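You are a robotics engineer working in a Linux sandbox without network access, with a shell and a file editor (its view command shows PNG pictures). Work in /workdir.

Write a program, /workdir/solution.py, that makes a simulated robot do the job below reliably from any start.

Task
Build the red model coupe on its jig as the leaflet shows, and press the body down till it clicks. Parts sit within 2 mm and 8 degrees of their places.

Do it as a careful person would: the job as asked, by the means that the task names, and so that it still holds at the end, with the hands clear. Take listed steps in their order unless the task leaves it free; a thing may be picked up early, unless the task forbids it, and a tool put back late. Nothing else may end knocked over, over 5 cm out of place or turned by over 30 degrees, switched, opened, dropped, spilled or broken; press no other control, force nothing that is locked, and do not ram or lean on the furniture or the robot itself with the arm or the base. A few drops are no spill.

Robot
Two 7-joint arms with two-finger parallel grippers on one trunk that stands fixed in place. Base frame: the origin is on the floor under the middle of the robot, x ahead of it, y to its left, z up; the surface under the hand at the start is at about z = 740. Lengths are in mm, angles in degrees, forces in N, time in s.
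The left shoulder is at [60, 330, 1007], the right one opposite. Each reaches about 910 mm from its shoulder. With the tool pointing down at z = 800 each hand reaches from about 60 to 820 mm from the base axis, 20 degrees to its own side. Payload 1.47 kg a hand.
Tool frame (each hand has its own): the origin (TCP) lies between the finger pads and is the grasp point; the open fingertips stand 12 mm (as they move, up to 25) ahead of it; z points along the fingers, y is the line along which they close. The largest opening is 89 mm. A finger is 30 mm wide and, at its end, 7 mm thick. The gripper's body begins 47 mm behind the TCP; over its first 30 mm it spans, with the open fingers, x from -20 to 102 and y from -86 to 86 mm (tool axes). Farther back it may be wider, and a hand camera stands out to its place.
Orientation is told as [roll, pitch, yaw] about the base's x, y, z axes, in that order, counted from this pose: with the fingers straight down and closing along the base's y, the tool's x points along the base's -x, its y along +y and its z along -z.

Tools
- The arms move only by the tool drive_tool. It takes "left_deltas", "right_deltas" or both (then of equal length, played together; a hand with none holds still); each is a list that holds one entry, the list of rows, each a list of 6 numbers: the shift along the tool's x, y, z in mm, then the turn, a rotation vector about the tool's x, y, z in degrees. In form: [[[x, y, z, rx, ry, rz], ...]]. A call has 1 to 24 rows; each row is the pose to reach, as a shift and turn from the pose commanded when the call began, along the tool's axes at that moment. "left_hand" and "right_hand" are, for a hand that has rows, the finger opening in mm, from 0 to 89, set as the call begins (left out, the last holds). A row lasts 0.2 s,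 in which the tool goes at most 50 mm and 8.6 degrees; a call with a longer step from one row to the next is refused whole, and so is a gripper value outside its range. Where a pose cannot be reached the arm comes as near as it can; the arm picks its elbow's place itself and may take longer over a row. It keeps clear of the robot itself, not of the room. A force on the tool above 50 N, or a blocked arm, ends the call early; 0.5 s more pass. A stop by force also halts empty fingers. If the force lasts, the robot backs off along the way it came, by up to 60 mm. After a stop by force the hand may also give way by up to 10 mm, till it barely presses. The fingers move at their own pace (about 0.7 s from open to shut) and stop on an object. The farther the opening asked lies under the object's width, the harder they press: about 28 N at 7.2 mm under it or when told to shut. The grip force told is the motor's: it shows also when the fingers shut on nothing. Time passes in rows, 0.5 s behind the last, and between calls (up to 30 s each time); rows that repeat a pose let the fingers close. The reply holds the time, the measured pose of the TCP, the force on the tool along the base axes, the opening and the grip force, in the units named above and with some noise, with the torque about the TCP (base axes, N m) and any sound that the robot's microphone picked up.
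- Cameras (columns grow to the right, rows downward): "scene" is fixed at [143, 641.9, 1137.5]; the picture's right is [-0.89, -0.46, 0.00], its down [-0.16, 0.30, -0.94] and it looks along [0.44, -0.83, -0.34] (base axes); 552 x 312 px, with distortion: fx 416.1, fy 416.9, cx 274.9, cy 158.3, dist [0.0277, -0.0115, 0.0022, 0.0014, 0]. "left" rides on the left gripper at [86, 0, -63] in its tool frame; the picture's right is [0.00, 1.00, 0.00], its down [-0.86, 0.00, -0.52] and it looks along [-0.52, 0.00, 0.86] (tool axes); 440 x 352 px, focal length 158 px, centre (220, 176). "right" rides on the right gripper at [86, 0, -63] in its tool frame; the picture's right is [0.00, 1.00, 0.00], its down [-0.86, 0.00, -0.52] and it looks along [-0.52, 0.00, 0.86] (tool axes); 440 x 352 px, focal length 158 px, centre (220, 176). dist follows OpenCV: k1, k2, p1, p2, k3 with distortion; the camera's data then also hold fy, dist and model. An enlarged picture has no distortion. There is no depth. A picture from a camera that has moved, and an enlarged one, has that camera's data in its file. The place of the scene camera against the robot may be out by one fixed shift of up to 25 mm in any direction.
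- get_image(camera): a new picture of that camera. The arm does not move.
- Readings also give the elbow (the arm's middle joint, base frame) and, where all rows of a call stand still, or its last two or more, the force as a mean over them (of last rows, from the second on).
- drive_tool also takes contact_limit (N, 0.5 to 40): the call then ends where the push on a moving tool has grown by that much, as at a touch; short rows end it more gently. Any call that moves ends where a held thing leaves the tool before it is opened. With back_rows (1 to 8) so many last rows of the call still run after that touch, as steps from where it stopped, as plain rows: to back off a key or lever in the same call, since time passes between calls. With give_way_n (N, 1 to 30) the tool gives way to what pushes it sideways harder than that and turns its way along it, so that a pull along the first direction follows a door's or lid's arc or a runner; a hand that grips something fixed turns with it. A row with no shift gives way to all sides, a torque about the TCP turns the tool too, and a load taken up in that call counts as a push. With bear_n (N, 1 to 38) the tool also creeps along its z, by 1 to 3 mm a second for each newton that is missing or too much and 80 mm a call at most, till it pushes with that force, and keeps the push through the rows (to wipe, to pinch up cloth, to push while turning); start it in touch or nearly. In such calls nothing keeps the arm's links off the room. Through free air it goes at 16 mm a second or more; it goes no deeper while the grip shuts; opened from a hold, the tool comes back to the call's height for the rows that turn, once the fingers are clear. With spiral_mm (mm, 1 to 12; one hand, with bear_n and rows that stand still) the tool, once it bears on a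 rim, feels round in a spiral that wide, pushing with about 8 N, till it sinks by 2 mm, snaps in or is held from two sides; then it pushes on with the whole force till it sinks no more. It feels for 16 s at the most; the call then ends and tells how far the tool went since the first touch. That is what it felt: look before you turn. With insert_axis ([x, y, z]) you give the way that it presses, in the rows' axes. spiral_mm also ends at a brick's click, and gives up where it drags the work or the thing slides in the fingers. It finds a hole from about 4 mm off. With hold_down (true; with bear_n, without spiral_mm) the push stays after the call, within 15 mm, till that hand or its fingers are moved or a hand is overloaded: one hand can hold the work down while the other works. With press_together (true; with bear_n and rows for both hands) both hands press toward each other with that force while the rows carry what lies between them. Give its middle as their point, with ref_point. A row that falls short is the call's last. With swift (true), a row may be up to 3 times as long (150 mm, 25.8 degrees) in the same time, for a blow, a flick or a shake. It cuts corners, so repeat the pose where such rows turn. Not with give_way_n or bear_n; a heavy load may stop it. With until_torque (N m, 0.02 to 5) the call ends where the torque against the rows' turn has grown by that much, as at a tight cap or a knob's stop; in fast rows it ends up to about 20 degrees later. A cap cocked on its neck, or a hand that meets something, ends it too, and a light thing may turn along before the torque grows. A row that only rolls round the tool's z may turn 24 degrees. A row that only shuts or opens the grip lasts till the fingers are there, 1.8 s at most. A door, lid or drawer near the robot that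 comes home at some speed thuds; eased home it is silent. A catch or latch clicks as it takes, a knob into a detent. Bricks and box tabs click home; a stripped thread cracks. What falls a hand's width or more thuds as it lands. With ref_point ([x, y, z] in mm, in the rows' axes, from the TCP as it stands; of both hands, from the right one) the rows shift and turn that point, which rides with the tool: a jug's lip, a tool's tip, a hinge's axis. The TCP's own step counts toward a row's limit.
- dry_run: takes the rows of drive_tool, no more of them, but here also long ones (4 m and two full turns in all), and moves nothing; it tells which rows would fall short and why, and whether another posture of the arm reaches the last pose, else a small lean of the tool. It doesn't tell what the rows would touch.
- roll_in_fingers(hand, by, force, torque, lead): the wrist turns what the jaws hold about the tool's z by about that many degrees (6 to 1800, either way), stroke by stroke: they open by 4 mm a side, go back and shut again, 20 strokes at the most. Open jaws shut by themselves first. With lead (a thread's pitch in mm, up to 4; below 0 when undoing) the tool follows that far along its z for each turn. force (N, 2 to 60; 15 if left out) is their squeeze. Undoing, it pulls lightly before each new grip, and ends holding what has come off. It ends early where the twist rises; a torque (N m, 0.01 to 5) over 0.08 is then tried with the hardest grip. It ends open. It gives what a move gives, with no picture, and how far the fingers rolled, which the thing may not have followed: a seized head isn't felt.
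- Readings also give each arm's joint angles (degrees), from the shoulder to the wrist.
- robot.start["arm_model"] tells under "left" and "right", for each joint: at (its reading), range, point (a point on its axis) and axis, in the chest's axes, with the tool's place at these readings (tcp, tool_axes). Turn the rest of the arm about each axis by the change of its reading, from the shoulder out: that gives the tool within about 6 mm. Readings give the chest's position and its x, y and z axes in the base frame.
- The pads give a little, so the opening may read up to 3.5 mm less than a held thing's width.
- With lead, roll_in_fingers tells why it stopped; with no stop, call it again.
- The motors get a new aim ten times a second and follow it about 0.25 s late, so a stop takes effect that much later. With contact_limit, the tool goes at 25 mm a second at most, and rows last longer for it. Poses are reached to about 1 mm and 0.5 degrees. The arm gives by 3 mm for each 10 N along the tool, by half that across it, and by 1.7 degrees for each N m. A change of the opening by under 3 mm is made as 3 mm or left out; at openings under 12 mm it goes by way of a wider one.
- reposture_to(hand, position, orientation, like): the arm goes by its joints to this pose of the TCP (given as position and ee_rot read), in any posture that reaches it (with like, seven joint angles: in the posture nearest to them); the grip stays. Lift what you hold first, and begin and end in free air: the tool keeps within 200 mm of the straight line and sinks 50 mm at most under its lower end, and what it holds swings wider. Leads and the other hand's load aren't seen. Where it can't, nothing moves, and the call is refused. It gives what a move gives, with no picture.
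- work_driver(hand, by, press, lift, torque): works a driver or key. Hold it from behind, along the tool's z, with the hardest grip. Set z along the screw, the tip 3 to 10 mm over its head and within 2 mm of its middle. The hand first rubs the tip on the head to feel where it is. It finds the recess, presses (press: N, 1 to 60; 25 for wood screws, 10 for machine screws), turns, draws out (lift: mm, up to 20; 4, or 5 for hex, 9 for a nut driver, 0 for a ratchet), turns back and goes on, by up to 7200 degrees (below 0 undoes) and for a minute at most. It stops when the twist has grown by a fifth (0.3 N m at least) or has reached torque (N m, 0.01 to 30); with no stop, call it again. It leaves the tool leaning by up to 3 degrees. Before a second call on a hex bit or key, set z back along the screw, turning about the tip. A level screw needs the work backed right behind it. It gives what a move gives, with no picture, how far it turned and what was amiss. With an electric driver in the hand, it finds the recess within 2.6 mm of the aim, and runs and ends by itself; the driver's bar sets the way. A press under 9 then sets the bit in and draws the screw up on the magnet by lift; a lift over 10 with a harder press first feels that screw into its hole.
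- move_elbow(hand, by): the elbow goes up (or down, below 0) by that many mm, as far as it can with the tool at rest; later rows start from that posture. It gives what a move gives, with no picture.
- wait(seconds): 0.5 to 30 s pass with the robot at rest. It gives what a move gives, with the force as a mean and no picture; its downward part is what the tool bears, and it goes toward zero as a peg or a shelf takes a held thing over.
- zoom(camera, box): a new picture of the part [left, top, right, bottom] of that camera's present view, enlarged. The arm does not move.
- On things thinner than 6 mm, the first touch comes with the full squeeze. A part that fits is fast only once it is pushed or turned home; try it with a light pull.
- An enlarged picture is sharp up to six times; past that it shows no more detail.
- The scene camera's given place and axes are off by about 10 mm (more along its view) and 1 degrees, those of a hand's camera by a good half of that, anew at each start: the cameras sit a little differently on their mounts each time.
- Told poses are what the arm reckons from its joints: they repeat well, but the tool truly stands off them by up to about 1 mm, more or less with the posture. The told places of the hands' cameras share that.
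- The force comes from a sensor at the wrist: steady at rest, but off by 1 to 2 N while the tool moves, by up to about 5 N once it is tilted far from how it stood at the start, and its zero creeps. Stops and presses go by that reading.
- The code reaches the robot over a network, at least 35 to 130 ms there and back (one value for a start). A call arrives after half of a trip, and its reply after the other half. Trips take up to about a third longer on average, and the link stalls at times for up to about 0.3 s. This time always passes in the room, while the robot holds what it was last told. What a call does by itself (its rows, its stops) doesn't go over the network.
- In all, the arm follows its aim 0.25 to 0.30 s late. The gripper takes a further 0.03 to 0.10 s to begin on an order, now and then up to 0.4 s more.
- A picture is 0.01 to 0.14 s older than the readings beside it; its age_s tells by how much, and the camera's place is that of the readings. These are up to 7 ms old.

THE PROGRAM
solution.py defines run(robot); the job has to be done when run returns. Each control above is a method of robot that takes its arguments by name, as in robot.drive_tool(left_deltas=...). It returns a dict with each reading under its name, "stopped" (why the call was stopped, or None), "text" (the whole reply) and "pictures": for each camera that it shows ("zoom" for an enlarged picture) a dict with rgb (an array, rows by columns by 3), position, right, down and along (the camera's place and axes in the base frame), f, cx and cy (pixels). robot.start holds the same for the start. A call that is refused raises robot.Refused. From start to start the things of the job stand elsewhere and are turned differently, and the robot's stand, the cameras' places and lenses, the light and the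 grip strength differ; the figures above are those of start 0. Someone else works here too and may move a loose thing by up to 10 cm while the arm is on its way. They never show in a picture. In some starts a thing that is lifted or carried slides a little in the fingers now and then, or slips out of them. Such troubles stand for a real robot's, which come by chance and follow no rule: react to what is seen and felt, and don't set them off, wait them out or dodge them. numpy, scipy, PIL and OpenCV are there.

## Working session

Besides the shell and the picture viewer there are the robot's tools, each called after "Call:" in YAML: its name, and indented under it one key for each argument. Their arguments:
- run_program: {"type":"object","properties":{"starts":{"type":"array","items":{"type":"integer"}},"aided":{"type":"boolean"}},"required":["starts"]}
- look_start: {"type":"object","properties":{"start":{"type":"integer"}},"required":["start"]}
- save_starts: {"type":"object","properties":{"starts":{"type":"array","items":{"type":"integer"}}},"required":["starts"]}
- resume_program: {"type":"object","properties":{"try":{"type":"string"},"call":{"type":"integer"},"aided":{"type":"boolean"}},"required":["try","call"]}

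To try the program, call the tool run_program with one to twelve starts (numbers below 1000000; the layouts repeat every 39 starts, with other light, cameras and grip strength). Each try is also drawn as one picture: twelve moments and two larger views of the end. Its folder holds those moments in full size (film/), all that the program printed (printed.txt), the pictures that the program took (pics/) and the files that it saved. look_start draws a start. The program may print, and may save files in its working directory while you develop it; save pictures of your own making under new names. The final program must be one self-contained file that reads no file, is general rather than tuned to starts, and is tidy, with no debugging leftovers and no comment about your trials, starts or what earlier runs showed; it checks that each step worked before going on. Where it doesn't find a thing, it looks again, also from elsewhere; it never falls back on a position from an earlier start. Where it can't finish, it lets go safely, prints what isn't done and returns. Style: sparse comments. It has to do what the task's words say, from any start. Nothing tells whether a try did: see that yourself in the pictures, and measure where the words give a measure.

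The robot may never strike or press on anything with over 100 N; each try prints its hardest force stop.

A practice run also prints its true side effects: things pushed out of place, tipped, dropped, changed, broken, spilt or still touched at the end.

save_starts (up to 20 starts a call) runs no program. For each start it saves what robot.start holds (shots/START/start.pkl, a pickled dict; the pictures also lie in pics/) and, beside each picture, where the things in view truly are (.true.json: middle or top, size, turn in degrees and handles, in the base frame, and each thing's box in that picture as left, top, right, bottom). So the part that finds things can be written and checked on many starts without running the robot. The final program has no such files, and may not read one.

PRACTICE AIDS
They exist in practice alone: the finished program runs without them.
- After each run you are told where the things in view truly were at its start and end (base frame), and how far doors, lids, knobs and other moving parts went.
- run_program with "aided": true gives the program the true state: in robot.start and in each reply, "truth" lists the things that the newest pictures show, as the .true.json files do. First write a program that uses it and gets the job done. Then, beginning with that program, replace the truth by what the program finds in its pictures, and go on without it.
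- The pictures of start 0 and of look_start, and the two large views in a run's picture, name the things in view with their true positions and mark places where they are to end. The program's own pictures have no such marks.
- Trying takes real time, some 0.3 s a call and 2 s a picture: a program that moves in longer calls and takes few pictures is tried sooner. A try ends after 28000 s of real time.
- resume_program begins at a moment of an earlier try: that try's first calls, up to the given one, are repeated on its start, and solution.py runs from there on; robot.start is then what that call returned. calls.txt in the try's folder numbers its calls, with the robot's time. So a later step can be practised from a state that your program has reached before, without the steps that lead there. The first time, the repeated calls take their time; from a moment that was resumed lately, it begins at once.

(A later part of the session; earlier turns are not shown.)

View /workdir/dev/v.png

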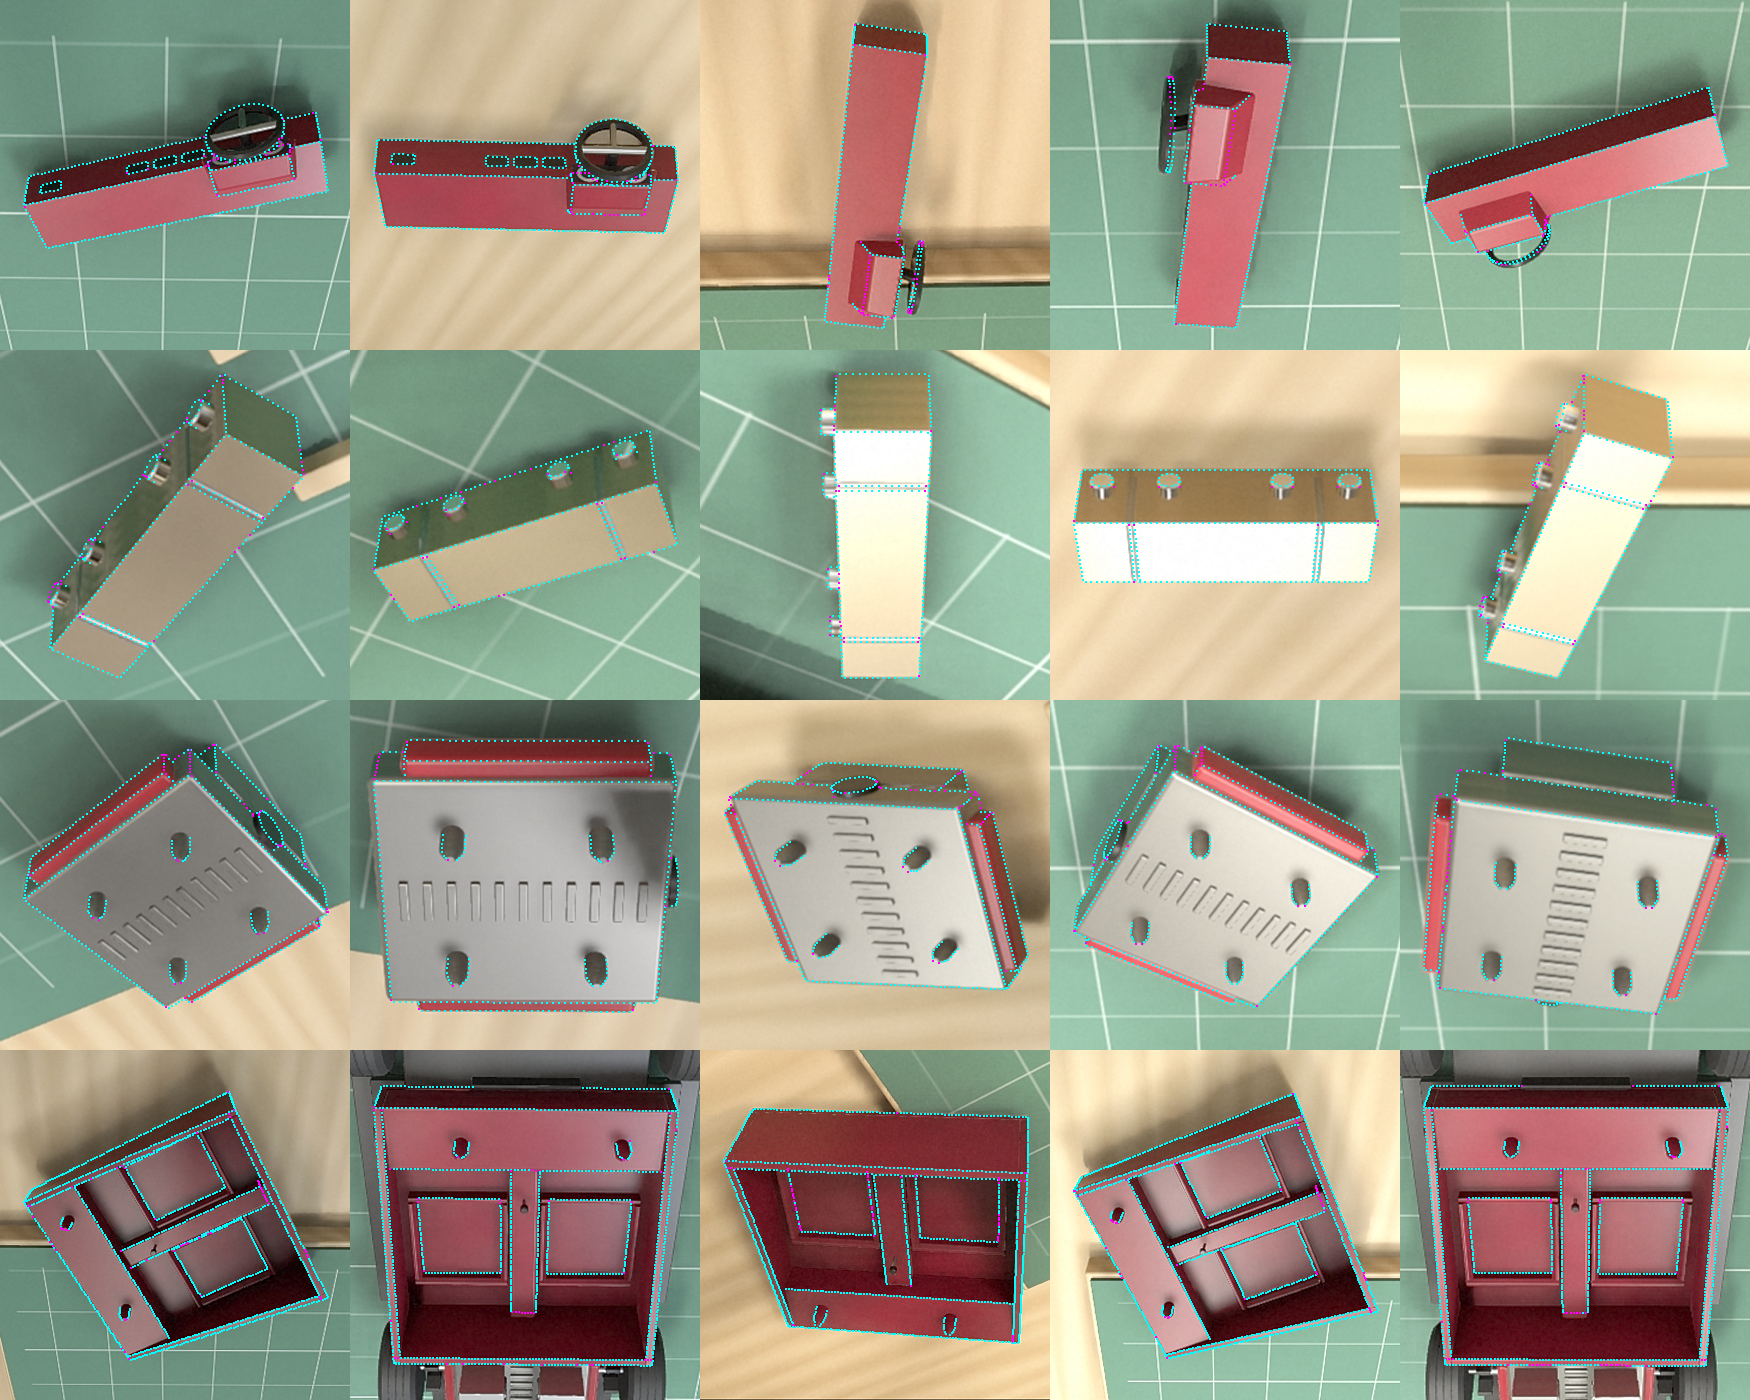

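```bash
cd /workdir && ls && wc -l src/*.py && cat src/k_build.py
```

```text
dev
pics
runs
shots
solution.py
src
start0
  180 src/a_geom.py
  195 src/b_shapes.py
  264 src/c_fit.py
  175 src/d_arm.py
   99 src/d_table.py
  120 src/e_cal.py
   88 src/f_kit.py
  145 src/g_find.py
   92 src/h_plan.py
  116 src/i_bench.py
  168 src/j_hands.py
  180 src/k_build.py
 1822 total
from j_hands import *  #DEV

# ---------------------------------------------------------------- building

ROOF = (0, 0, 40.6)  # on the body, between its catches
HARDEST_PRESS = 42.0  # N


class Builder(Hands):
    def __init__(self, robot):
        super().__init__(robot)
        self.clicked = False

    def steps_left(self):
        return [step for step in STEPS if not any(part.step == step for part in self.table.parts)]

    def base(self, step):
        """The shape and the pose of what the step's part goes on."""
        return next(((part.shape, part.pose) for part in self.table.parts if part.step and part.kind is step.base), (PAN, self.table.jig))

    def goal(self, step):
        return self.base(step)[1] @ shift(*step.place)

    def locate(self, kind):
        ruled_out = []
        for surveys in range(4):
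            if surveys:
                self.survey([step.kind for step in self.steps_left()], ruled_out)
            for part in [part for part in self.table.parts[::-1] if part.kind is kind and not part.step]:
                spot = part.middle
                if self.examine(part):
                    return part
                if not surveys:
                    break
                ruled_out.append((kind, spot))
        raise Stuck(f"no {kind.name} was found")

    def sight(self, arm, step):
        """Trues the arm's readings against what the part goes on, close by its place."""
        (shape, pose), goal = self.base(step), self.goal(step)
        near = shape.points[norm(shape.points - step.place, axis=1) < step.kind.shape.radius + 35]
        view = self.table.hiding(arm.look(apply(pose, near), 4), shape, pose)
        seen = best_fit(shape, [view], [shift(z=z) @ pose for z in (0, -1, 1)], lattice(3, 0.5), (1, 1, 0.6, 0.01, 0.01, 0.1))
        got, due = edge_tally(shape, [view], seen)
        print("sight", (apply(seen, step.place) - goal[:3, 3]).round(1), round(got), round(got / due, 2))  #DEV
        note("sight", [view], self.hold.part, seen=seen, base=step.base and step.base.name)  #DEV
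        if got > max(0.3 * due, 20):
            arm.offset = arm.offset + goal[:3, 3] - apply(seen, step.place)

    def headroom(self, part, goal):
        """How far over its goal the part is clear of what stands there."""
        low, high = part.shape.corners.min(0), part.shape.corners.max(0)
        points = np.vstack([apply(inv(goal) @ pose, shape.cloud) for shape, pose in self.table.things(part)])
        beneath = ((points > low - 2) & (points < high + 2))[:, :2].all(1)
        return max(points[beneath, 2].max(initial=low[2]) - low[2], 5)

    def lower(self, arm, tool, headroom):
        if arm.move(shift(z=headroom + 8) @ tool, shift(z=headroom + 2) @ tool, stride=4, contact_limit=TOUCH):
            print("lag", (arm.pose - arm.aim)[:3, 3].round(1))  #DEV
            tool = shift(*0.7 * (tool - arm.pose)[:2, 3], -0.4) @ tool
            if not arm.move(tool, stride=1, contact_limit=0.75 * TOUCH) and not self.hold.lost:
                arm.move(tool, stride=0.7, contact_limit=1.3 * TOUCH)

    def fit(self, plan, step):
        """Lowers the held part into its place and lets go; tells whether that worked from this grip."""
        hold = self.hold
        arm, part = hold.arm, hold.part
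        headroom = self.headroom(part, plan.goal)
        for aside in ((0, 0), (0, 0), (0, 0), (0.9, 0), (-0.9, 0)):
            cost, tool = plan.fitting(arm, hold.held, hold.width)
            if cost > REGRIP_COST + 1 and cost >= plan.setting_down(arm, hold.held, hold.width, self.free_spot(part))[0]:
                return False
            if not close(arm.pose, shift(z=headroom + 9) @ tool, 8, 10):
                try:
                    self.go(arm, shift(z=headroom + 9) @ tool)
                except OutOfReach:
                    continue
            hold.set(hold.held)
            self.sight(arm, step)
            self.look_in_hand()
            now, tool = plan.fitting(arm, hold.held, hold.width)
            if now > cost + 3 or not close(arm.pose, shift(z=headroom + 9) @ tool, 20, 20):
                continue
            self.lower(arm, tool @ shift(*aside), headroom)
            self.look_in_hand()
            miss = misplacement(part.kind, part.pose, plan.goal)
            print("miss", round(now, 1), miss.round(1), arm.force)  #DEV
            if norm(miss[:2]) < 1.8 and miss[2] < 2.8 and norm(miss[3:]) < 6:
                self.release()
                return True
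            arm.move(shift(z=headroom + 9) @ tool, stride=4)
        return False

    def sits(self, part, step, views):
        """Whether the views show the part in its place."""
        shape, pose = self.base(step)
        seen = refine(shape, [self.table.hiding(view, shape, pose) for view in views], pose, (1.2, 0.8, 0.5), (0.3, 0.3, 0.3, 0.01, 0.01, 0.05))
        goal = seen @ shift(*step.place)
        views = [self.table.hiding(view, part.shape, part.pose) for view in views]
        fit = best_fit(part.shape, views, [goal, part.pose], lattice(3, 0.5, (-1, 0, 1, 2, 4)), (2, 2, 2, 4, 4, 4))
        miss, support = misplacement(part.kind, fit, goal), edge_support(part.shape, views, fit)
        print("check", part.kind.name[:5], miss.round(1), support.round(2), "base", (seen - pose)[:3, 3].round(1))  #DEV
        part.pose = fit; note("check", views, part)  #DEV
        part.pose = pose @ inv(seen) @ fit
        return support > 0.55 * part.clarity and norm(miss[:2]) < 1.9 and abs(miss[2]) < 1.5 + 1.3 * (part.kind is BODY) and norm(miss[3:]) < 5

    def check(self, part, step, arm=None):
        return any(self.sits(part, step, [self.look_at(eye, part, 16) for eye in self.tour(part, count, arm)]) for count in (2, 3))

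    def press(self, body):
        """Presses on the roof with shut fingers, harder and harder, till the body clicks."""
        for along in (0, 8, -10):
            if any("snap" in arm.heard or "click" in arm.heard for arm in self.arms):
                break
            roof = apply(body.pose @ shift(along), ROOF)
            options = [(arm, arm.eased(tool_pose(roof + UP * tip_reach(0), heading(body.pose[:3, 1]) + way), roof)) for arm in self.arms for way in (0, 180)]
            arm, tool = min(options, key=lambda option: option[0].strain(option[1]) + lean_of(option[1]) + norm(option[0].pose - option[1]) / 500)
            self.go(arm, shift(z=25) @ tool, 0)
            arm.move(shift(z=3) @ tool, stride=5, contact_limit=TOUCH)
            unloaded = arm.force
            for _ in range(30):
                push = arm.force - unloaded
                if "snap" in arm.heard or "click" in arm.heard or push[2] > HARDEST_PRESS or not arm.drive([shift(*0.3 * push[:2], -1.5) @ arm.aim] * 2):
                    break
            print("press", arm.side, push.round(1), arm.heard, (arm.pose - tool)[:3, 3].round(1))  #DEV
            arm.move(tool, shift(z=15) @ tool, stride=4)
        self.clicked = any("snap" in arm.heard or "click" in arm.heard for arm in self.arms)

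    def carry_out(self, step, wary):
        print("=====", step.kind.name)  #DEV
        part = self.locate(step.kind)
        miss = misplacement(part.kind, part.pose, self.goal(step))
        arm = None
        if norm(miss[:3]) > 3.5 or not self.check(part, step):
            for other in self.arms:
                other.heard = ""
            plan = Plan(self.table, self.arms, part, self.goal(step))
            self.pick(plan, wary)
            arm = self.hold.arm
            if not self.fit(plan, step):
                self.set_down(plan)
                return
            if not self.check(part, step, arm):
                raise Setback(f"the {part.kind.name} does not sit in its place")
        if part.kind is BODY:
            self.press(part)
            if not self.clicked:
                raise Stuck("the body does not click")
            self.check(part, step, arm)
        part.step = step

    def build(self):
        self.set_up()
        tries = dict.fromkeys(STEPS, 0)
        while self.steps_left():
            step = self.steps_left()[0]
            tries[step] += 1
            if tries[step] > 9:
                raise Stuck(f"the {step.kind.name} could not be fitted")
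            try:
                self.carry_out(step, tries[step] % 3 != 0)
            except Setback as setback:
                print(f"Trying again: {setback}.")
                self.let_go()

    def clear_hands(self):
        self.let_go()
        for arm in sorted(self.arms, key=lambda arm: -arm.sign * arm.pose[1, 3]):
            with suppress(Setback):
                self.park(arm)


def run(robot):
    builder = Builder(robot)
    try:
        builder.build()
        print("The coupe is built and its body has clicked home.")
    except (Stuck, Setback, robot.Refused) as trouble:
        print(f"Not done: {trouble}. Still to be fitted: {', '.join(step.kind.name for step in builder.steps_left())}.")
    builder.clear_hands()
```

```bash
cd /workdir && cat src/j_hands.py src/i_bench.py
```

```text
from i_bench import *  #DEV

# ---------------------------------------------------------------- handling a part

SQUEEZE = 8.0  # how far under a part's width the fingers are told to shut
TOUCH = 4.0  # N


class Hold:
    """A part between an arm's fingers."""

    def __init__(self, arm, part, held):
        self.arm, self.part, self.width = arm, part, arm.opening
        self.set(held)

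    def set(self, held):
        self.held, self.part.pose = held, self.arm.pose @ held
        self.arm.load = apply(held, self.part.shape.corners)

    @property
    def lost(self):
        return self.arm.opening < max(self.width - 5, 1.5)


def misplacement(kind, pose, goal):
    """The shift of the middle along the goal's axes, and the turn, from the goal to the pose."""
    nearest = max(inv(goal) @ pose @ kind.symmetries, key=np.trace)
    spin = untwist(nearest)[3:] * kind.turns_that_matter
    return np.r_[apply(nearest, kind.shape.middle) - kind.shape.middle, spin]


class Hands(Bench):
    def __init__(self, robot):
        super().__init__(robot)
        self.hold = None

    def approach(self, plan):
        for arm, tool, held, width in itertools.islice(plan.picks(), 6):
            with suppress(OutOfReach):
                self.go(arm, tool @ shift(z=-28), min(width + PICK_GAP, WIDEST))
                return arm, inv(plan.part.pose) @ tool, held, width
        raise Setback(f"no way was found to take the {plan.part.kind.name}")

    def pick(self, plan, wary):
        part = plan.part
        arm, grip, held, width = self.approach(plan)
        view = self.look_at(arm, part, 8)
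        seen = best_fit(part.shape, [view], [part.pose], lattice(2, 0.35), (1, 1, 0.02, 0.02, 0.02, 0.1))
        print("pre", (seen - part.pose)[:3, 3].round(1), edge_support(part.shape, [view], seen).round(2))  #DEV
        part.pose = seen
        note("pre", [view], part)  #DEV
        if edge_support(part.shape, [view], seen) < (0.7 if wary else 0.45) * part.clarity:
            raise Setback(f"the {part.kind.name} has moved")
        tool = seen @ grip
        if not (arm.move(tool @ shift(z=-16), stride=4, contact_limit=TOUCH) and arm.move(tool, stride=1.5, contact_limit=TOUCH)):
            if not close(arm.pose, tool, 1.8, 2):
                arm.move(tool @ shift(z=-28), stride=10)
                part.failed_grips.append(tool)
                raise Setback(f"the fingers did not get down to the {part.kind.name}")
        arm.grip(width - SQUEEZE)
        astray = apply(inv(arm.pose) @ tool, 20 * UP) - 20 * UP
        print("grip", arm.opening, width, astray.round(1), arm.force)  #DEV
        self.hold = Hold(arm, part, shift(astray[0], 0, astray[2]) @ held)
        if abs(arm.opening - width) > 3:
            self.release(width + PICK_GAP)
            part.failed_grips.append(tool)
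            raise Setback(f"the fingers missed the {part.kind.name}")
        aside = self.way_out(part, tool, width)
        if not arm.move(shift(*aside) @ tool, shift(*aside + 14 * UP) @ tool, stride=4, contact_limit=3 * TOUCH) and not self.hold.lost:
            if arm.reply["stopped"]:
                self.release()
                raise Setback(f"the {part.kind.name} did not come free")

    def way_out(self, part, tool, width):
        """The shift that frees the part from under whatever overhangs it."""
        cloud = apply(part.pose, part.shape.skin[:200])
        things = [(shape, inv(pose)) for shape, pose in self.table.things(part)]

        def clear(shifts):
            points = (cloud + shifts[:, None]).reshape(-1, 3)
            return all(shape.distance(apply(into, points)).min() > 0.3 for shape, into in things)

        rise = np.arange(9, 36, 3)[:, None] * UP
        if not clear(rise):
            for distance, yaw in itertools.product((5, 10, 18, 30), range(0, 360, 30)):
                aside = apply(turn(z=yaw), [distance, 0, 2])
                if clear(np.vstack([np.linspace(2 * UP, aside, 4), aside * 0.8 + rise])):
                    if self.table.room(np.array([shift(*aside) @ tool]), width, width, part)[0] > 1:
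                        return aside
        return np.zeros(3)

    def look_in_hand(self):
        """Finds how the part sits in the fingers; it may have slid and tipped."""
        hold = self.hold
        arm, part, shape = hold.arm, hold.part, hold.part.shape
        hold.set(hold.held)
        view = self.look_at(arm, part, 9)
        tip = view.tool @ shift(z=tip_reach(arm.opening) - 3)
        expected = view.tool @ hold.held
        down = unit(np.cross(tip[:3, 1], np.cross(tip[:3, 1], UP)))
        shifts = lattice(1.05, 0.35) @ tip[:3, :3].T
        for tippings in (range(-12, 13, 4), range(-90, 91, 5)):
            guesses = [shift(*down * slid) @ tip @ turn(y=tipped) @ inv(tip) @ expected for tipped in tippings for slid in np.arange(-6, 11, 1.5)]
            pose = best_fit(shape, [view], guesses, shifts, (0.1, 1, 3, 1, 2, 2), view.tool, expected)
            support = edge_support(shape, [view], pose)
            if support > 0.75 * part.clarity:
                break
        print("hand", (apply(inv(view.tool) @ pose, shape.middle) - apply(hold.held, shape.middle)).round(1), untwist(inv(view.tool) @ pose @ inv(hold.held))[3:].round(1), support.round(2))  #DEV
        if support > 0.3:
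            hold.set(inv(view.tool) @ pose)
        note("hand", [view], part)  #DEV
        if hold.lost:
            raise Setback(f"the {part.kind.name} slipped out of the fingers")

    def release(self, opening=None):
        hold, self.hold = self.hold, None
        arm = hold.arm
        hold.set(hold.held)
        arm.load = np.zeros((0, 3))
        arm.grip(opening or hold.width + RELEASE_GAP + 0.3)
        arm.move(arm.aim @ shift(z=-22), stride=3, contact_limit=2 * TOUCH)

    def free_spot(self, part):
        """A level place, well clear of everything, where both arms can work."""
        table = self.table
        local = lattice(300, 15) + [0, 0, MAT_Z]
        beyond = beyond_board(local).max(1)
        local[beyond > 0, 2] = TABLE_Z
        spots = apply(table.jig, local)
        cloud = np.vstack([apply(pose, shape.cloud[::5]) for shape, pose in table.things(part) if shape is not BOARD]
                          + [apply(table.jig, BOARD.cloud[BOARD.cloud[:, 2] > MAT_Z + 1])])
        room = np.minimum(cKDTree(cloud[:, :2]).query(spots[:, :2])[0], np.where(beyond > 0, beyond + 10, 30 - beyond))
        costs = 5 * np.maximum(part.shape.radius + 70 - room, 0) + norm(spots[:, :2] - (450, 0), axis=1)
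        return spots[np.where(spots[:, 0] > 390, costs, np.inf).argmin()]

    def set_down(self, plan):
        hold = self.hold
        arm, spot = hold.arm, self.free_spot(hold.part)
        for _ in range(3):
            cost, tool = plan.setting_down(arm, hold.held, hold.width, spot)
            print("set down", round(cost, 1), spot.round(), lean_of(tool).round())  #DEV
            with suppress(OutOfReach):
                self.go(arm, shift(z=12) @ tool)
                rest = tool @ hold.held
                self.look_in_hand()
                if close(tool @ hold.held, rest, 12, 6):
                    break
        self.touch_down(spot[2])

    def touch_down(self, level):
        arm = self.hold.arm
        height = apply(arm.aim, arm.load)[:, 2].min() - level
        if height < 16 or arm.move(shift(z=12 - height) @ arm.aim, stride=5, contact_limit=TOUCH):
            arm.move(shift(z=level - 1.5 - apply(arm.aim, arm.load)[:, 2].min()) @ arm.aim, stride=1, contact_limit=0.6 * TOUCH)
        self.release()

    def let_go(self):
        """Leaves the hands empty after a setback."""
        hold = self.hold
        if hold and not hold.lost:
            spot = self.free_spot(hold.part)
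            with suppress(Setback):
                self.go(hold.arm, shift(*spot + 30 * UP - apply(hold.arm.aim, hold.arm.load).min(0)) @ hold.arm.aim)
            if not hold.lost:
                self.touch_down(spot[2])
        if self.hold:
            print("LOST", hold.part.kind.name, apply(inv(self.table.jig) @ hold.arm.pose @ hold.held, hold.part.shape.middle).round())  #DEV
            self.release()
from h_plan import *  #DEV

# ---------------------------------------------------------------- looking over the bench

STATIONS = ((10, -300), (-130, -70), (-130, 70), (10, 300))  # of the camera, from the board's middle


def note(*_): pass  #DEV


class Bench:
    """Both arms and the table. One arm works while the other waits aside."""

    def __init__(self, robot):
        self.arms = [Arm(robot, side) for side in ("right", "left")]
        self.table = Table()

    def park(self, arm):
        spot = tool_pose([330, 440 * arm.sign, 980])
        spot = self.table.cleared(arm, tool_pose(spot[:3, 3], arm.bearing(spot) + np.clip(arm.wrist_turn(arm.pose), 70, 290)))
        if norm((arm.pose - spot)[:3, 3]) > 20:
            self.table.travel(arm, spot)

    def make_way(self, arm):
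        self.park(self.arms[arm is self.arms[0]])

    def go(self, arm, tool, opening=None):
        self.make_way(arm)
        self.table.travel(arm, tool, opening)

    def nearer_arm(self, point):
        return self.arms[int(point[1] > 0)]

    def set_up(self):
        table = self.table
        for arm in self.arms[::-1]:
            self.make_way(arm)
            tries = (calibrate(table, arm, find_jig(table, arm) if table.jig is None else table.jig) for _ in range(3))
            jig = next((jig for jig in tries if jig is not None), None)
            if jig is None:
                raise Stuck(f"the {arm.side} camera does not make out the floor pan")
            if table.jig is None:
                table.jig = jig
            arm.offset = (table.jig - jig)[:3, 3]

    def survey(self, wanted, ruled_out=()):
        """Finds the loose parts anew."""
        table, views = self.table, []
        middle = apply(table.jig, np.r_[BOARD_BOUNDS.mean(0), MAT_Z])
        for dx, dy in STATIONS:
            eye = middle + [dx, dy, 400]
            patch = middle + [-40, 190 * np.sign(dy), 5]
            arm = self.nearer_arm(eye)
            self.go(arm, vantage(table, arm, eye, patch + lattice(240, 40))[1], WIDEST)
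            views.append(overview(arm, patch[:2] - 270, patch[:2] + 270, patch[2]))
            true_up(views[-1], table.jig)
            map_paints(views[-1], table.jig)
        if table.leaflet is None:
            table.leaflet = find_leaflet(views, table.jig)
        table.parts = [part for part in table.parts if part.step]
        for shape, pose in table.things():
            if shape is not BOARD:
                account_for(views, shape, pose)
        table.parts += [Part(kind, pose) for kind, pose in find_parts(wanted, views, table.jig, ruled_out)]
        print("survey", *[p.kind.name[:4] + "%d,%d" % tuple(p.middle[:2]) for p in table.parts if not p.step])  #DEV

    def viewpoints(self, arm, part):
        """Poses from which the camera sees the part close by, with the direction to the camera and a cost for each."""
        lens, options = arm.lens, []
        points = apply(part.pose, part.shape.skin[:30])
        for azimuth, slant in itertools.product(range(0, 360, 30), (20, 40)):
            direction = apply(turn(z=azimuth) @ turn(y=-slant), UP)
            for distance, aside, pitch in itertools.product((125, 160, 220), (0, -50, 50, -90, 90), (0, 20, -15, 40)):
                tool = arm.viewpoint(part.middle + direction * (distance + part.shape.radius), azimuth + aside, pitch)
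                lens.pose, lens.blockers = tool @ CAMERA, [(FINGER, pose) for pose in finger_poses(tool, WIDEST)]
                if arm.strain(tool) < 0.7 and self.table.admits(arm, tool) and lens.shows(points, 25).all():
                    lens.blockers = self.table.things(part)
                    options.append((tool, direction, distance / 400 + abs(aside) / 600 - lens.shows(points + 1.5 * UP).mean()))
                    break
        return options

    def look_at(self, arm, part, border):
        view = arm.look(apply(part.pose, part.shape.corners), border)
        return self.table.hiding(view, part.shape, part.pose)

    def tour(self, part, count, arm=None):
        """Takes a camera to places close by the part, in directions well apart; yields the arm at each."""
        first = arm or self.nearer_arm(part.middle)
        taken = []
        for arm in sorted(self.arms, key=lambda other: other is not first):
            options = self.viewpoints(arm, part) if len(taken) < count else []
            while options and len(taken) < count:
                costs = [cost + abs(arm.wrist_turn(tool) - arm.wrist_turn(arm.pose)) / 1500 + direction[2]
                         + 3 * sum(np.exp(-angle(direction, other) / 25) for other in taken) for tool, direction, cost in options]
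                tool, direction, _ = options.pop(int(np.argmin(costs)))
                with suppress(OutOfReach):
                    self.go(arm, tool, WIDEST)
                    taken.append(direction)
                    yield arm
        if not taken:
            raise Setback(f"no camera gets near the {part.kind.name}")

    def examine(self, part):
        """Settles how the part lies; tells whether it is there at all."""
        kind, shape, jig = part.kind, part.shape, self.table.jig
        views = [self.look_at(arm, part, 14) for arm in self.tour(part, 3)]
        guesses = [search(shape, views, [part.pose @ twin], lattice(7, 0.7, (-2, 0, 2)), 0.5, 1)[0] for twin in [np.eye(4)] + kind.twins]
        for stance in kind.stances:
            guesses += search(shape, views, ways_to_lie(kind, [stance], part.middle, jig), lattice(7, 0.7), 0.6, 2)
        fits = [refine(shape, views, pose, (2, 1.5, 1, 0.6, 0.4), most=250) for pose in guesses]
        scores = [edge_gain(shape, views, pose) * (1 + 0.05 * (pose[2, 2] > 0.8)) for pose in fits]
        part.pose = fits[int(np.argmax(scores))]
        part.clarity = edge_support(shape, views, part.pose)
        print("examine", kind.name, np.sort(np.round(scores).astype(int))[::-1][:5], part.clarity.round(2), part.middle.round(1), round(angle(part.pose[:3, 2], UP)))  #DEV
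        note("examine", views, part)  #DEV
        return part.clarity > 0.36
```

```bash
cd /workdir && cat src/h_plan.py src/f_kit.py
```

```text
from g_find import *  #DEV

# ---------------------------------------------------------------- choosing grips

PICK_GAP, RELEASE_GAP = 6.0, 3.0  # how much wider than the part the fingers stand
REGRIP_COST = 4.0


def tightness(room, least=0.6):
    return np.where(room > least, 0.5 * np.maximum(2.6 - room, 0) ** 2, np.inf)


def pose_costs(table, arms, part, pose, gap, easy_lean, roll=0.0):
    """The tool's poses by symmetry and grip for the part at a pose, and by arm what they cost."""
    grips, widths, _ = part.kind.grips
    tools = (pose @ part.kind.symmetries)[:, None] @ grips @ shift(z=15) @ turn(x=roll) @ shift(z=-15)
    strain = np.array([arm.strain(tools) + 0.2 * arm.strain(shift(z=40) @ tools) - arm.sign * pose[1, 3] / 1000 for arm in arms])
    room = np.zeros(tools.shape[:2])
    for width in set(widths):
        some = (lean_of(tools) < 66) & (strain.min(0) < np.inf) & (widths == width)
        room[some] = table.room(tools[some], width - 2, min(width + gap + 0.4 * abs(roll), WIDEST), part)
    return tools, strain + tightness(room) + (lean_of(tools) / easy_lean) ** 2 + abs(roll) / 4


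def bare_table_costs(kind, tools, widths):
    """The cost of each of these poses of the tool over a bare table at z = 0."""
    room = np.zeros(tools.shape[:-2])
    for width in set(widths):
        corners = hand_corners(width - 2, min(width + PICK_GAP, WIDEST))
        some = tools[..., widths == width, 2, :]
        room[..., widths == width] = (some[..., :3] @ corners.T + some[..., 3:] - 8 * (corners[:, 2] < -40)).min(-1)
    return tightness(room, 1.0) + np.where(lean_of(tools) < 62, (lean_of(tools) / 45) ** 2, np.inf)


class Plan:
    """What it costs to get a part to its place from each grip, be it by setting it down and taking it anew."""

    def __init__(self, table, arms, part, goal):
        self.table, self.arms, self.part, self.goal = table, arms, part, goal
        kind = part.kind
        grips, widths, own = kind.grips
        self.direct = pose_costs(table, arms, part, goal, RELEASE_GAP, 18)[1].min(1)
        self.rests = np.array([kind.lying(stance, np.zeros(3)) for stance in kind.stances])
        self.rest_tools = (self.rests[:, None] @ kind.symmetries)[:, :, None] @ grips
        self.rest_costs = bare_table_costs(kind, self.rest_tools, widths)
        self.tallness = np.array([apply(rest, kind.shape.middle)[2] / 10 for rest in self.rests]) * (np.arange(len(self.rests)) > 0)
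        at_rest = self.rest_costs.min(1)
        self.via_table = np.full(len(grips), np.inf)
        for _ in range(4):
            self.onward = own + np.minimum(self.direct.min(0), self.via_table)
            self.via_table = (at_rest + ((at_rest + self.onward).min(1) + self.tallness)[:, None]).min(0) + REGRIP_COST

    def picks(self):
        """Ways to take the part as it lies, as (arm, the tool's pose, the part's pose in the tool, width), best first."""
        part = self.part
        grips, widths, own = part.kind.grips
        for rolls in ([0], [-6, 6], [-12, 12], [-20, 20]):
            tools, costs = map(np.array, zip(*(pose_costs(self.table, self.arms, part, part.pose, PICK_GAP, 45, roll) for roll in rolls)))
            costs = costs + own + np.minimum(self.direct, self.via_table)[:, None]
            for tool in part.failed_grips:
                costs += 3 * (abs(tools - tool)[..., :3, :] < (0.2, 0.2, 0.2, 6)).all((-1, -2))[:, None]
            while costs.min() < np.inf:
                roll, hand, symmetry, grip = np.unravel_index(costs.argmin(), costs.shape)
                tool = tools[roll, symmetry, grip]
                print(f"  pick {self.arms[hand].side} cost {costs.min():.1f} own {own[grip]:.1f} direct {self.direct[hand, grip]:.1f} w{widths[grip]:.0f} lean {lean_of(tool):.0f} roll {rolls[roll]}")  #DEV
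                yield self.arms[hand], tool, inv(part.kind.symmetries[symmetry] @ grips[grip]), widths[grip]
                costs[:, hand][abs(tools - tool)[..., :3, :3].max((-1, -2)) < 0.2] = np.inf

    def fitting(self, arm, held, width):
        """The cost of fitting the part as it is held, and the tool's pose for it."""
        tools = self.goal @ self.part.kind.symmetries @ inv(held)
        room = self.table.room(tools, width - 2, width + RELEASE_GAP, self.part)
        costs = arm.strain(tools) + tightness(room + 0.4, 0.45) + (lean_of(tools) / 18) ** 2
        costs += abs(arm.wrist_turn(tools) - arm.wrist_turn(arm.pose)) / 300
        return costs.min(), tools[costs.argmin()]

    def setting_down(self, arm, held, width, spot):
        """The cost of setting the part down at a free spot and going on from there, and the tool's pose for it."""
        corners = apply(arm.pose @ held, self.part.shape.corners)
        as_held = shift(*spot - np.r_[corners.mean(0)[:2], corners[:, 2].min()]) @ arm.pose
        options = []
        for yaw, (i, rest) in itertools.product(range(0, 360, 20), enumerate(self.rests)):
            frame = shift(*spot) @ turn(z=yaw)
            tools = rest @ self.part.kind.symmetries @ inv(held)
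            costs = bare_table_costs(self.part.kind, shift(z=0.8) @ tools, np.full(len(tools), width)) + arm.strain(frame @ tools)
            costs += abs(arm.wrist_turn(frame @ tools) - arm.wrist_turn(arm.pose)) / 600
            after = self.rest_costs[i] + self.onward
            if costs.min() < np.inf and after.min() < np.inf:
                good = after < after.min() + 3
                after = min((after[good] + other.strain(frame @ self.rest_tools[i][good])).min() for other in self.arms)
                options.append((costs.min() + self.tallness[i] + REGRIP_COST + after, frame @ tools[costs.argmin()]))
        return min(options, key=lambda option: option[0], default=(np.inf, as_held))
from e_cal import *  #DEV

# ---------------------------------------------------------------- the kit

HALF_TURN = turn(z=180)


class Kind:
    """A sort of part. Its symmetries leave it the same; its twins only look nearly the same.

    A hold is the axis along which the fingers close, the block that they close on, and a cost."""

    def __init__(self, name, shape, paint, holds, symmetries=(), twins=()):
        self.name, self.shape, self.paint, self.holds = name, shape, list(PAINTS).index(paint), holds
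        self.symmetries = np.array([np.eye(4), *symmetries])
        spins = np.array([untwist(symmetry)[3:] for symmetry in self.symmetries])
        self.turns_that_matter = ~((abs(spins) > 1) & (norm(spins, axis=1, keepdims=True) < 20)).any(0)
        self.twins = [shift(*shape.middle) @ twin @ shift(*-shape.middle) for twin in twins]
        self.stances = self._stances()

    def _stances(self):
        """The ways in which it can lie, upright first."""
        faces = ConvexHull(self.shape.corners).equations
        height = -(faces[:, :3] @ self.shape.skin.mean(0) + faces[:, 3])
        ups = [UP]
        for axis in np.vstack([np.eye(3)[:2], -np.eye(3)]):
            up = -faces[np.where(faces[:, :3] @ axis < -0.7, height, np.inf).argmin(), :3]
            if (self.symmetries[:, :3, :3] @ up @ np.transpose(ups)).max() < 0.95:
                ups.append(up)
        return [turn(*unit(np.cross(up, UP) + [1e-6, 0, 0]) * angle(up, UP)) for up in ups]

    def lying(self, attitude, spot):
        """The pose with the middle over the spot and the lowest point level with it."""
        return shift(*spot - np.r_[apply(attitude, self.shape.middle)[:2], apply(attitude, self.shape.corners)[:, 2].min()]) @ attitude

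    @cached_property
    def grips(self):
        """The tool's poses in the part's frame, with the width and the cost of each."""
        tools, widths, costs = [], [], []
        for axis, block, penalty in self.holds:
            frame = shift(*block.mean(0)) @ dict(x=turn(z=90), y=turn(), z=turn(x=90))[axis] @ DOWN
            length, width, height = np.ptp(apply(inv(frame), block), axis=0)
            face = apply(frame, lattice(7, 1)[:, [0, 2, 1]] / 15 * [length, 0, height])
            for pitch, flip in itertools.product([0] if len(self.symmetries) > 30 else range(0, 360, 15), (0, 180)):
                turned = frame @ turn(y=pitch) @ turn(z=flip)
                x, _, z = apply(inv(turned), face).T
                for side, depth in itertools.product((0, -4, 4, -7, 7, -10, 10, -14, 14), np.arange(z.min() + 3, z.max() + 4, max(1.2, z.max() / 4))):
                    covered = (abs(x - side) < 14.5) & (z < depth - 0.7) & (z > depth - 34)
                    area = covered.mean() * length * height
                    if area > min(20, 0.5 * length * height):
                        lever = norm((face[covered].mean(0) - block.mean(0))[:2])
                        tools.append(turned @ shift(side, 0, depth - tip_reach(width)))
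                        widths.append(width)
                        costs.append(penalty + 6 / np.sqrt(area) + 0.08 * lever + 0.01 * abs(side))
        tools, widths, costs = np.array(tools), np.array(widths), np.array(costs)
        free = np.ones(len(tools), bool)
        for width in set(widths):
            free[widths == width] = room_around(tools[widths == width], hand_boxes(width + 3, width + 3), self.shape.cloud) > 0.5
        return tools[free], widths[free], costs[free]


AXLE = Kind("wheel set", axle_shape(), "black",
            [("y", box(-9, 9, -38.5, 38.5, -9, 9), 0), ("y", box(-9, 9, 28.5, 38.5, -12, 12), 3), ("x", box(-13, 13, 29.5, 37.5, -3, 3), 3)],
            [turn(z=way) @ turn(y=roll) for way in (0, 180) for roll in range(0, 360, 10)][1:])
ENGINE = Kind("engine", engine_shape(), "steel",
              [("x", box(-18.3, 19.3, -12, 12, 5, 14.5), 0), ("y", box(-14, 14, -20.35, 20.35, 8.5, 14.5), 0)], twins=[HALF_TURN])
PLENUM = Kind("plenum", plenum_shape(), "steel", [(axis, box(-15.05, 15.05, -5.55, 5.55, 0, 9), cost) for axis, cost in zip("xyz", (0, 1, 1))],
              [HALF_TURN])
SILENCER = Kind("silencer", silencer_shape(), "bronze",
                [("y", box(-5.5, 5.5, -21.05, 21.05, 0, 12), 0), ("x", box(-7.4, 5.55, -21, 21, 0, 12), 1.5), ("z", box(-5.5, 5.5, -21, 21, 0, 12), 1)],
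                twins=[HALF_TURN])
SPARE = Kind("spare wheel", spare_shape(), "yellow", [("y", box(-4, 4, -11, 11, 0.5, 7.5), 0), ("z", box(-8, 8, -8, 8, 0, 8), 1)],
             [turn(z=yaw) for yaw in range(15, 360, 15)])
TUB = Kind("tub", tub_shape(), "red", [("y", box(-18, 18, -32.25, 32.25, 0, 14), 0), ("x", box(-33.95, 33.95, -20, 20, 0, 9.7), 0.3)])
SEAT = Kind("seat", seat_shape(), "tan",
            [("y", box(-16.5, -13.5, -6.8, 6.8, 22.5, 30), 0), ("y", box(-12, -8, -9.05, 9.05, 5, 20), 0), ("y", box(-11, 11, -9.65, 9.65, 0, 4), 0.3)])
DASHBOARD = Kind("dashboard", dashboard_shape(), "red",
                 [("y", box(-6, 6, -29, 29, 0, 8.9), 0), ("x", box(-6.05, 6.05, -25, 6, 0, 8.9), 1), ("z", box(-6, 6, -25, 6, 0, 8.9), 1.5)])
BODY = Kind("body", body_shape(), "red", [("y", box(-12, 20, -39.8, 39.8, 7, 21), 0)])
WING = Kind("wing", wing_shape(), "black", [("y", box(-8.8, 7.8, -34.08, 34.08, 4.1, 12.7), 0), ("x", box(-7.9, 7.3, -20, 20, 6, 10.7), 3)],
            twins=[HALF_TURN])
PLAINEST_FIRST = [[BODY], [TUB], [DASHBOARD], [SPARE], [SEAT], [ENGINE], [WING], [AXLE], [SILENCER, PLENUM]]

Step = namedtuple("Step", "kind base place")  # a part, the part that it goes on (None: the floor pan) and its place there
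STEPS = [Step(AXLE, None, (-51, 0, 4.2)), Step(AXLE, None, (56, 0, 4.2)), Step(ENGINE, None, (-53.25, 0, 0.2)),
         Step(PLENUM, ENGINE, (0.4, 10, 14.9)), Step(PLENUM, ENGINE, (0.4, -10, 14.9)), Step(SILENCER, None, (-82, 0, 0)),
         Step(SPARE, None, (75, 0, 0.3)), Step(TUB, None, (3, 0, 0)), Step(SEAT, TUB, (-8.05, 16, 1.8)), Step(SEAT, TUB, (-8.05, -16, 1.8)),
         Step(DASHBOARD, TUB, (25.55, 0, 9.8)), Step(BODY, None, (0, 0, -1.7)), Step(WING, BODY, (-80, 0, 31.4))]
```

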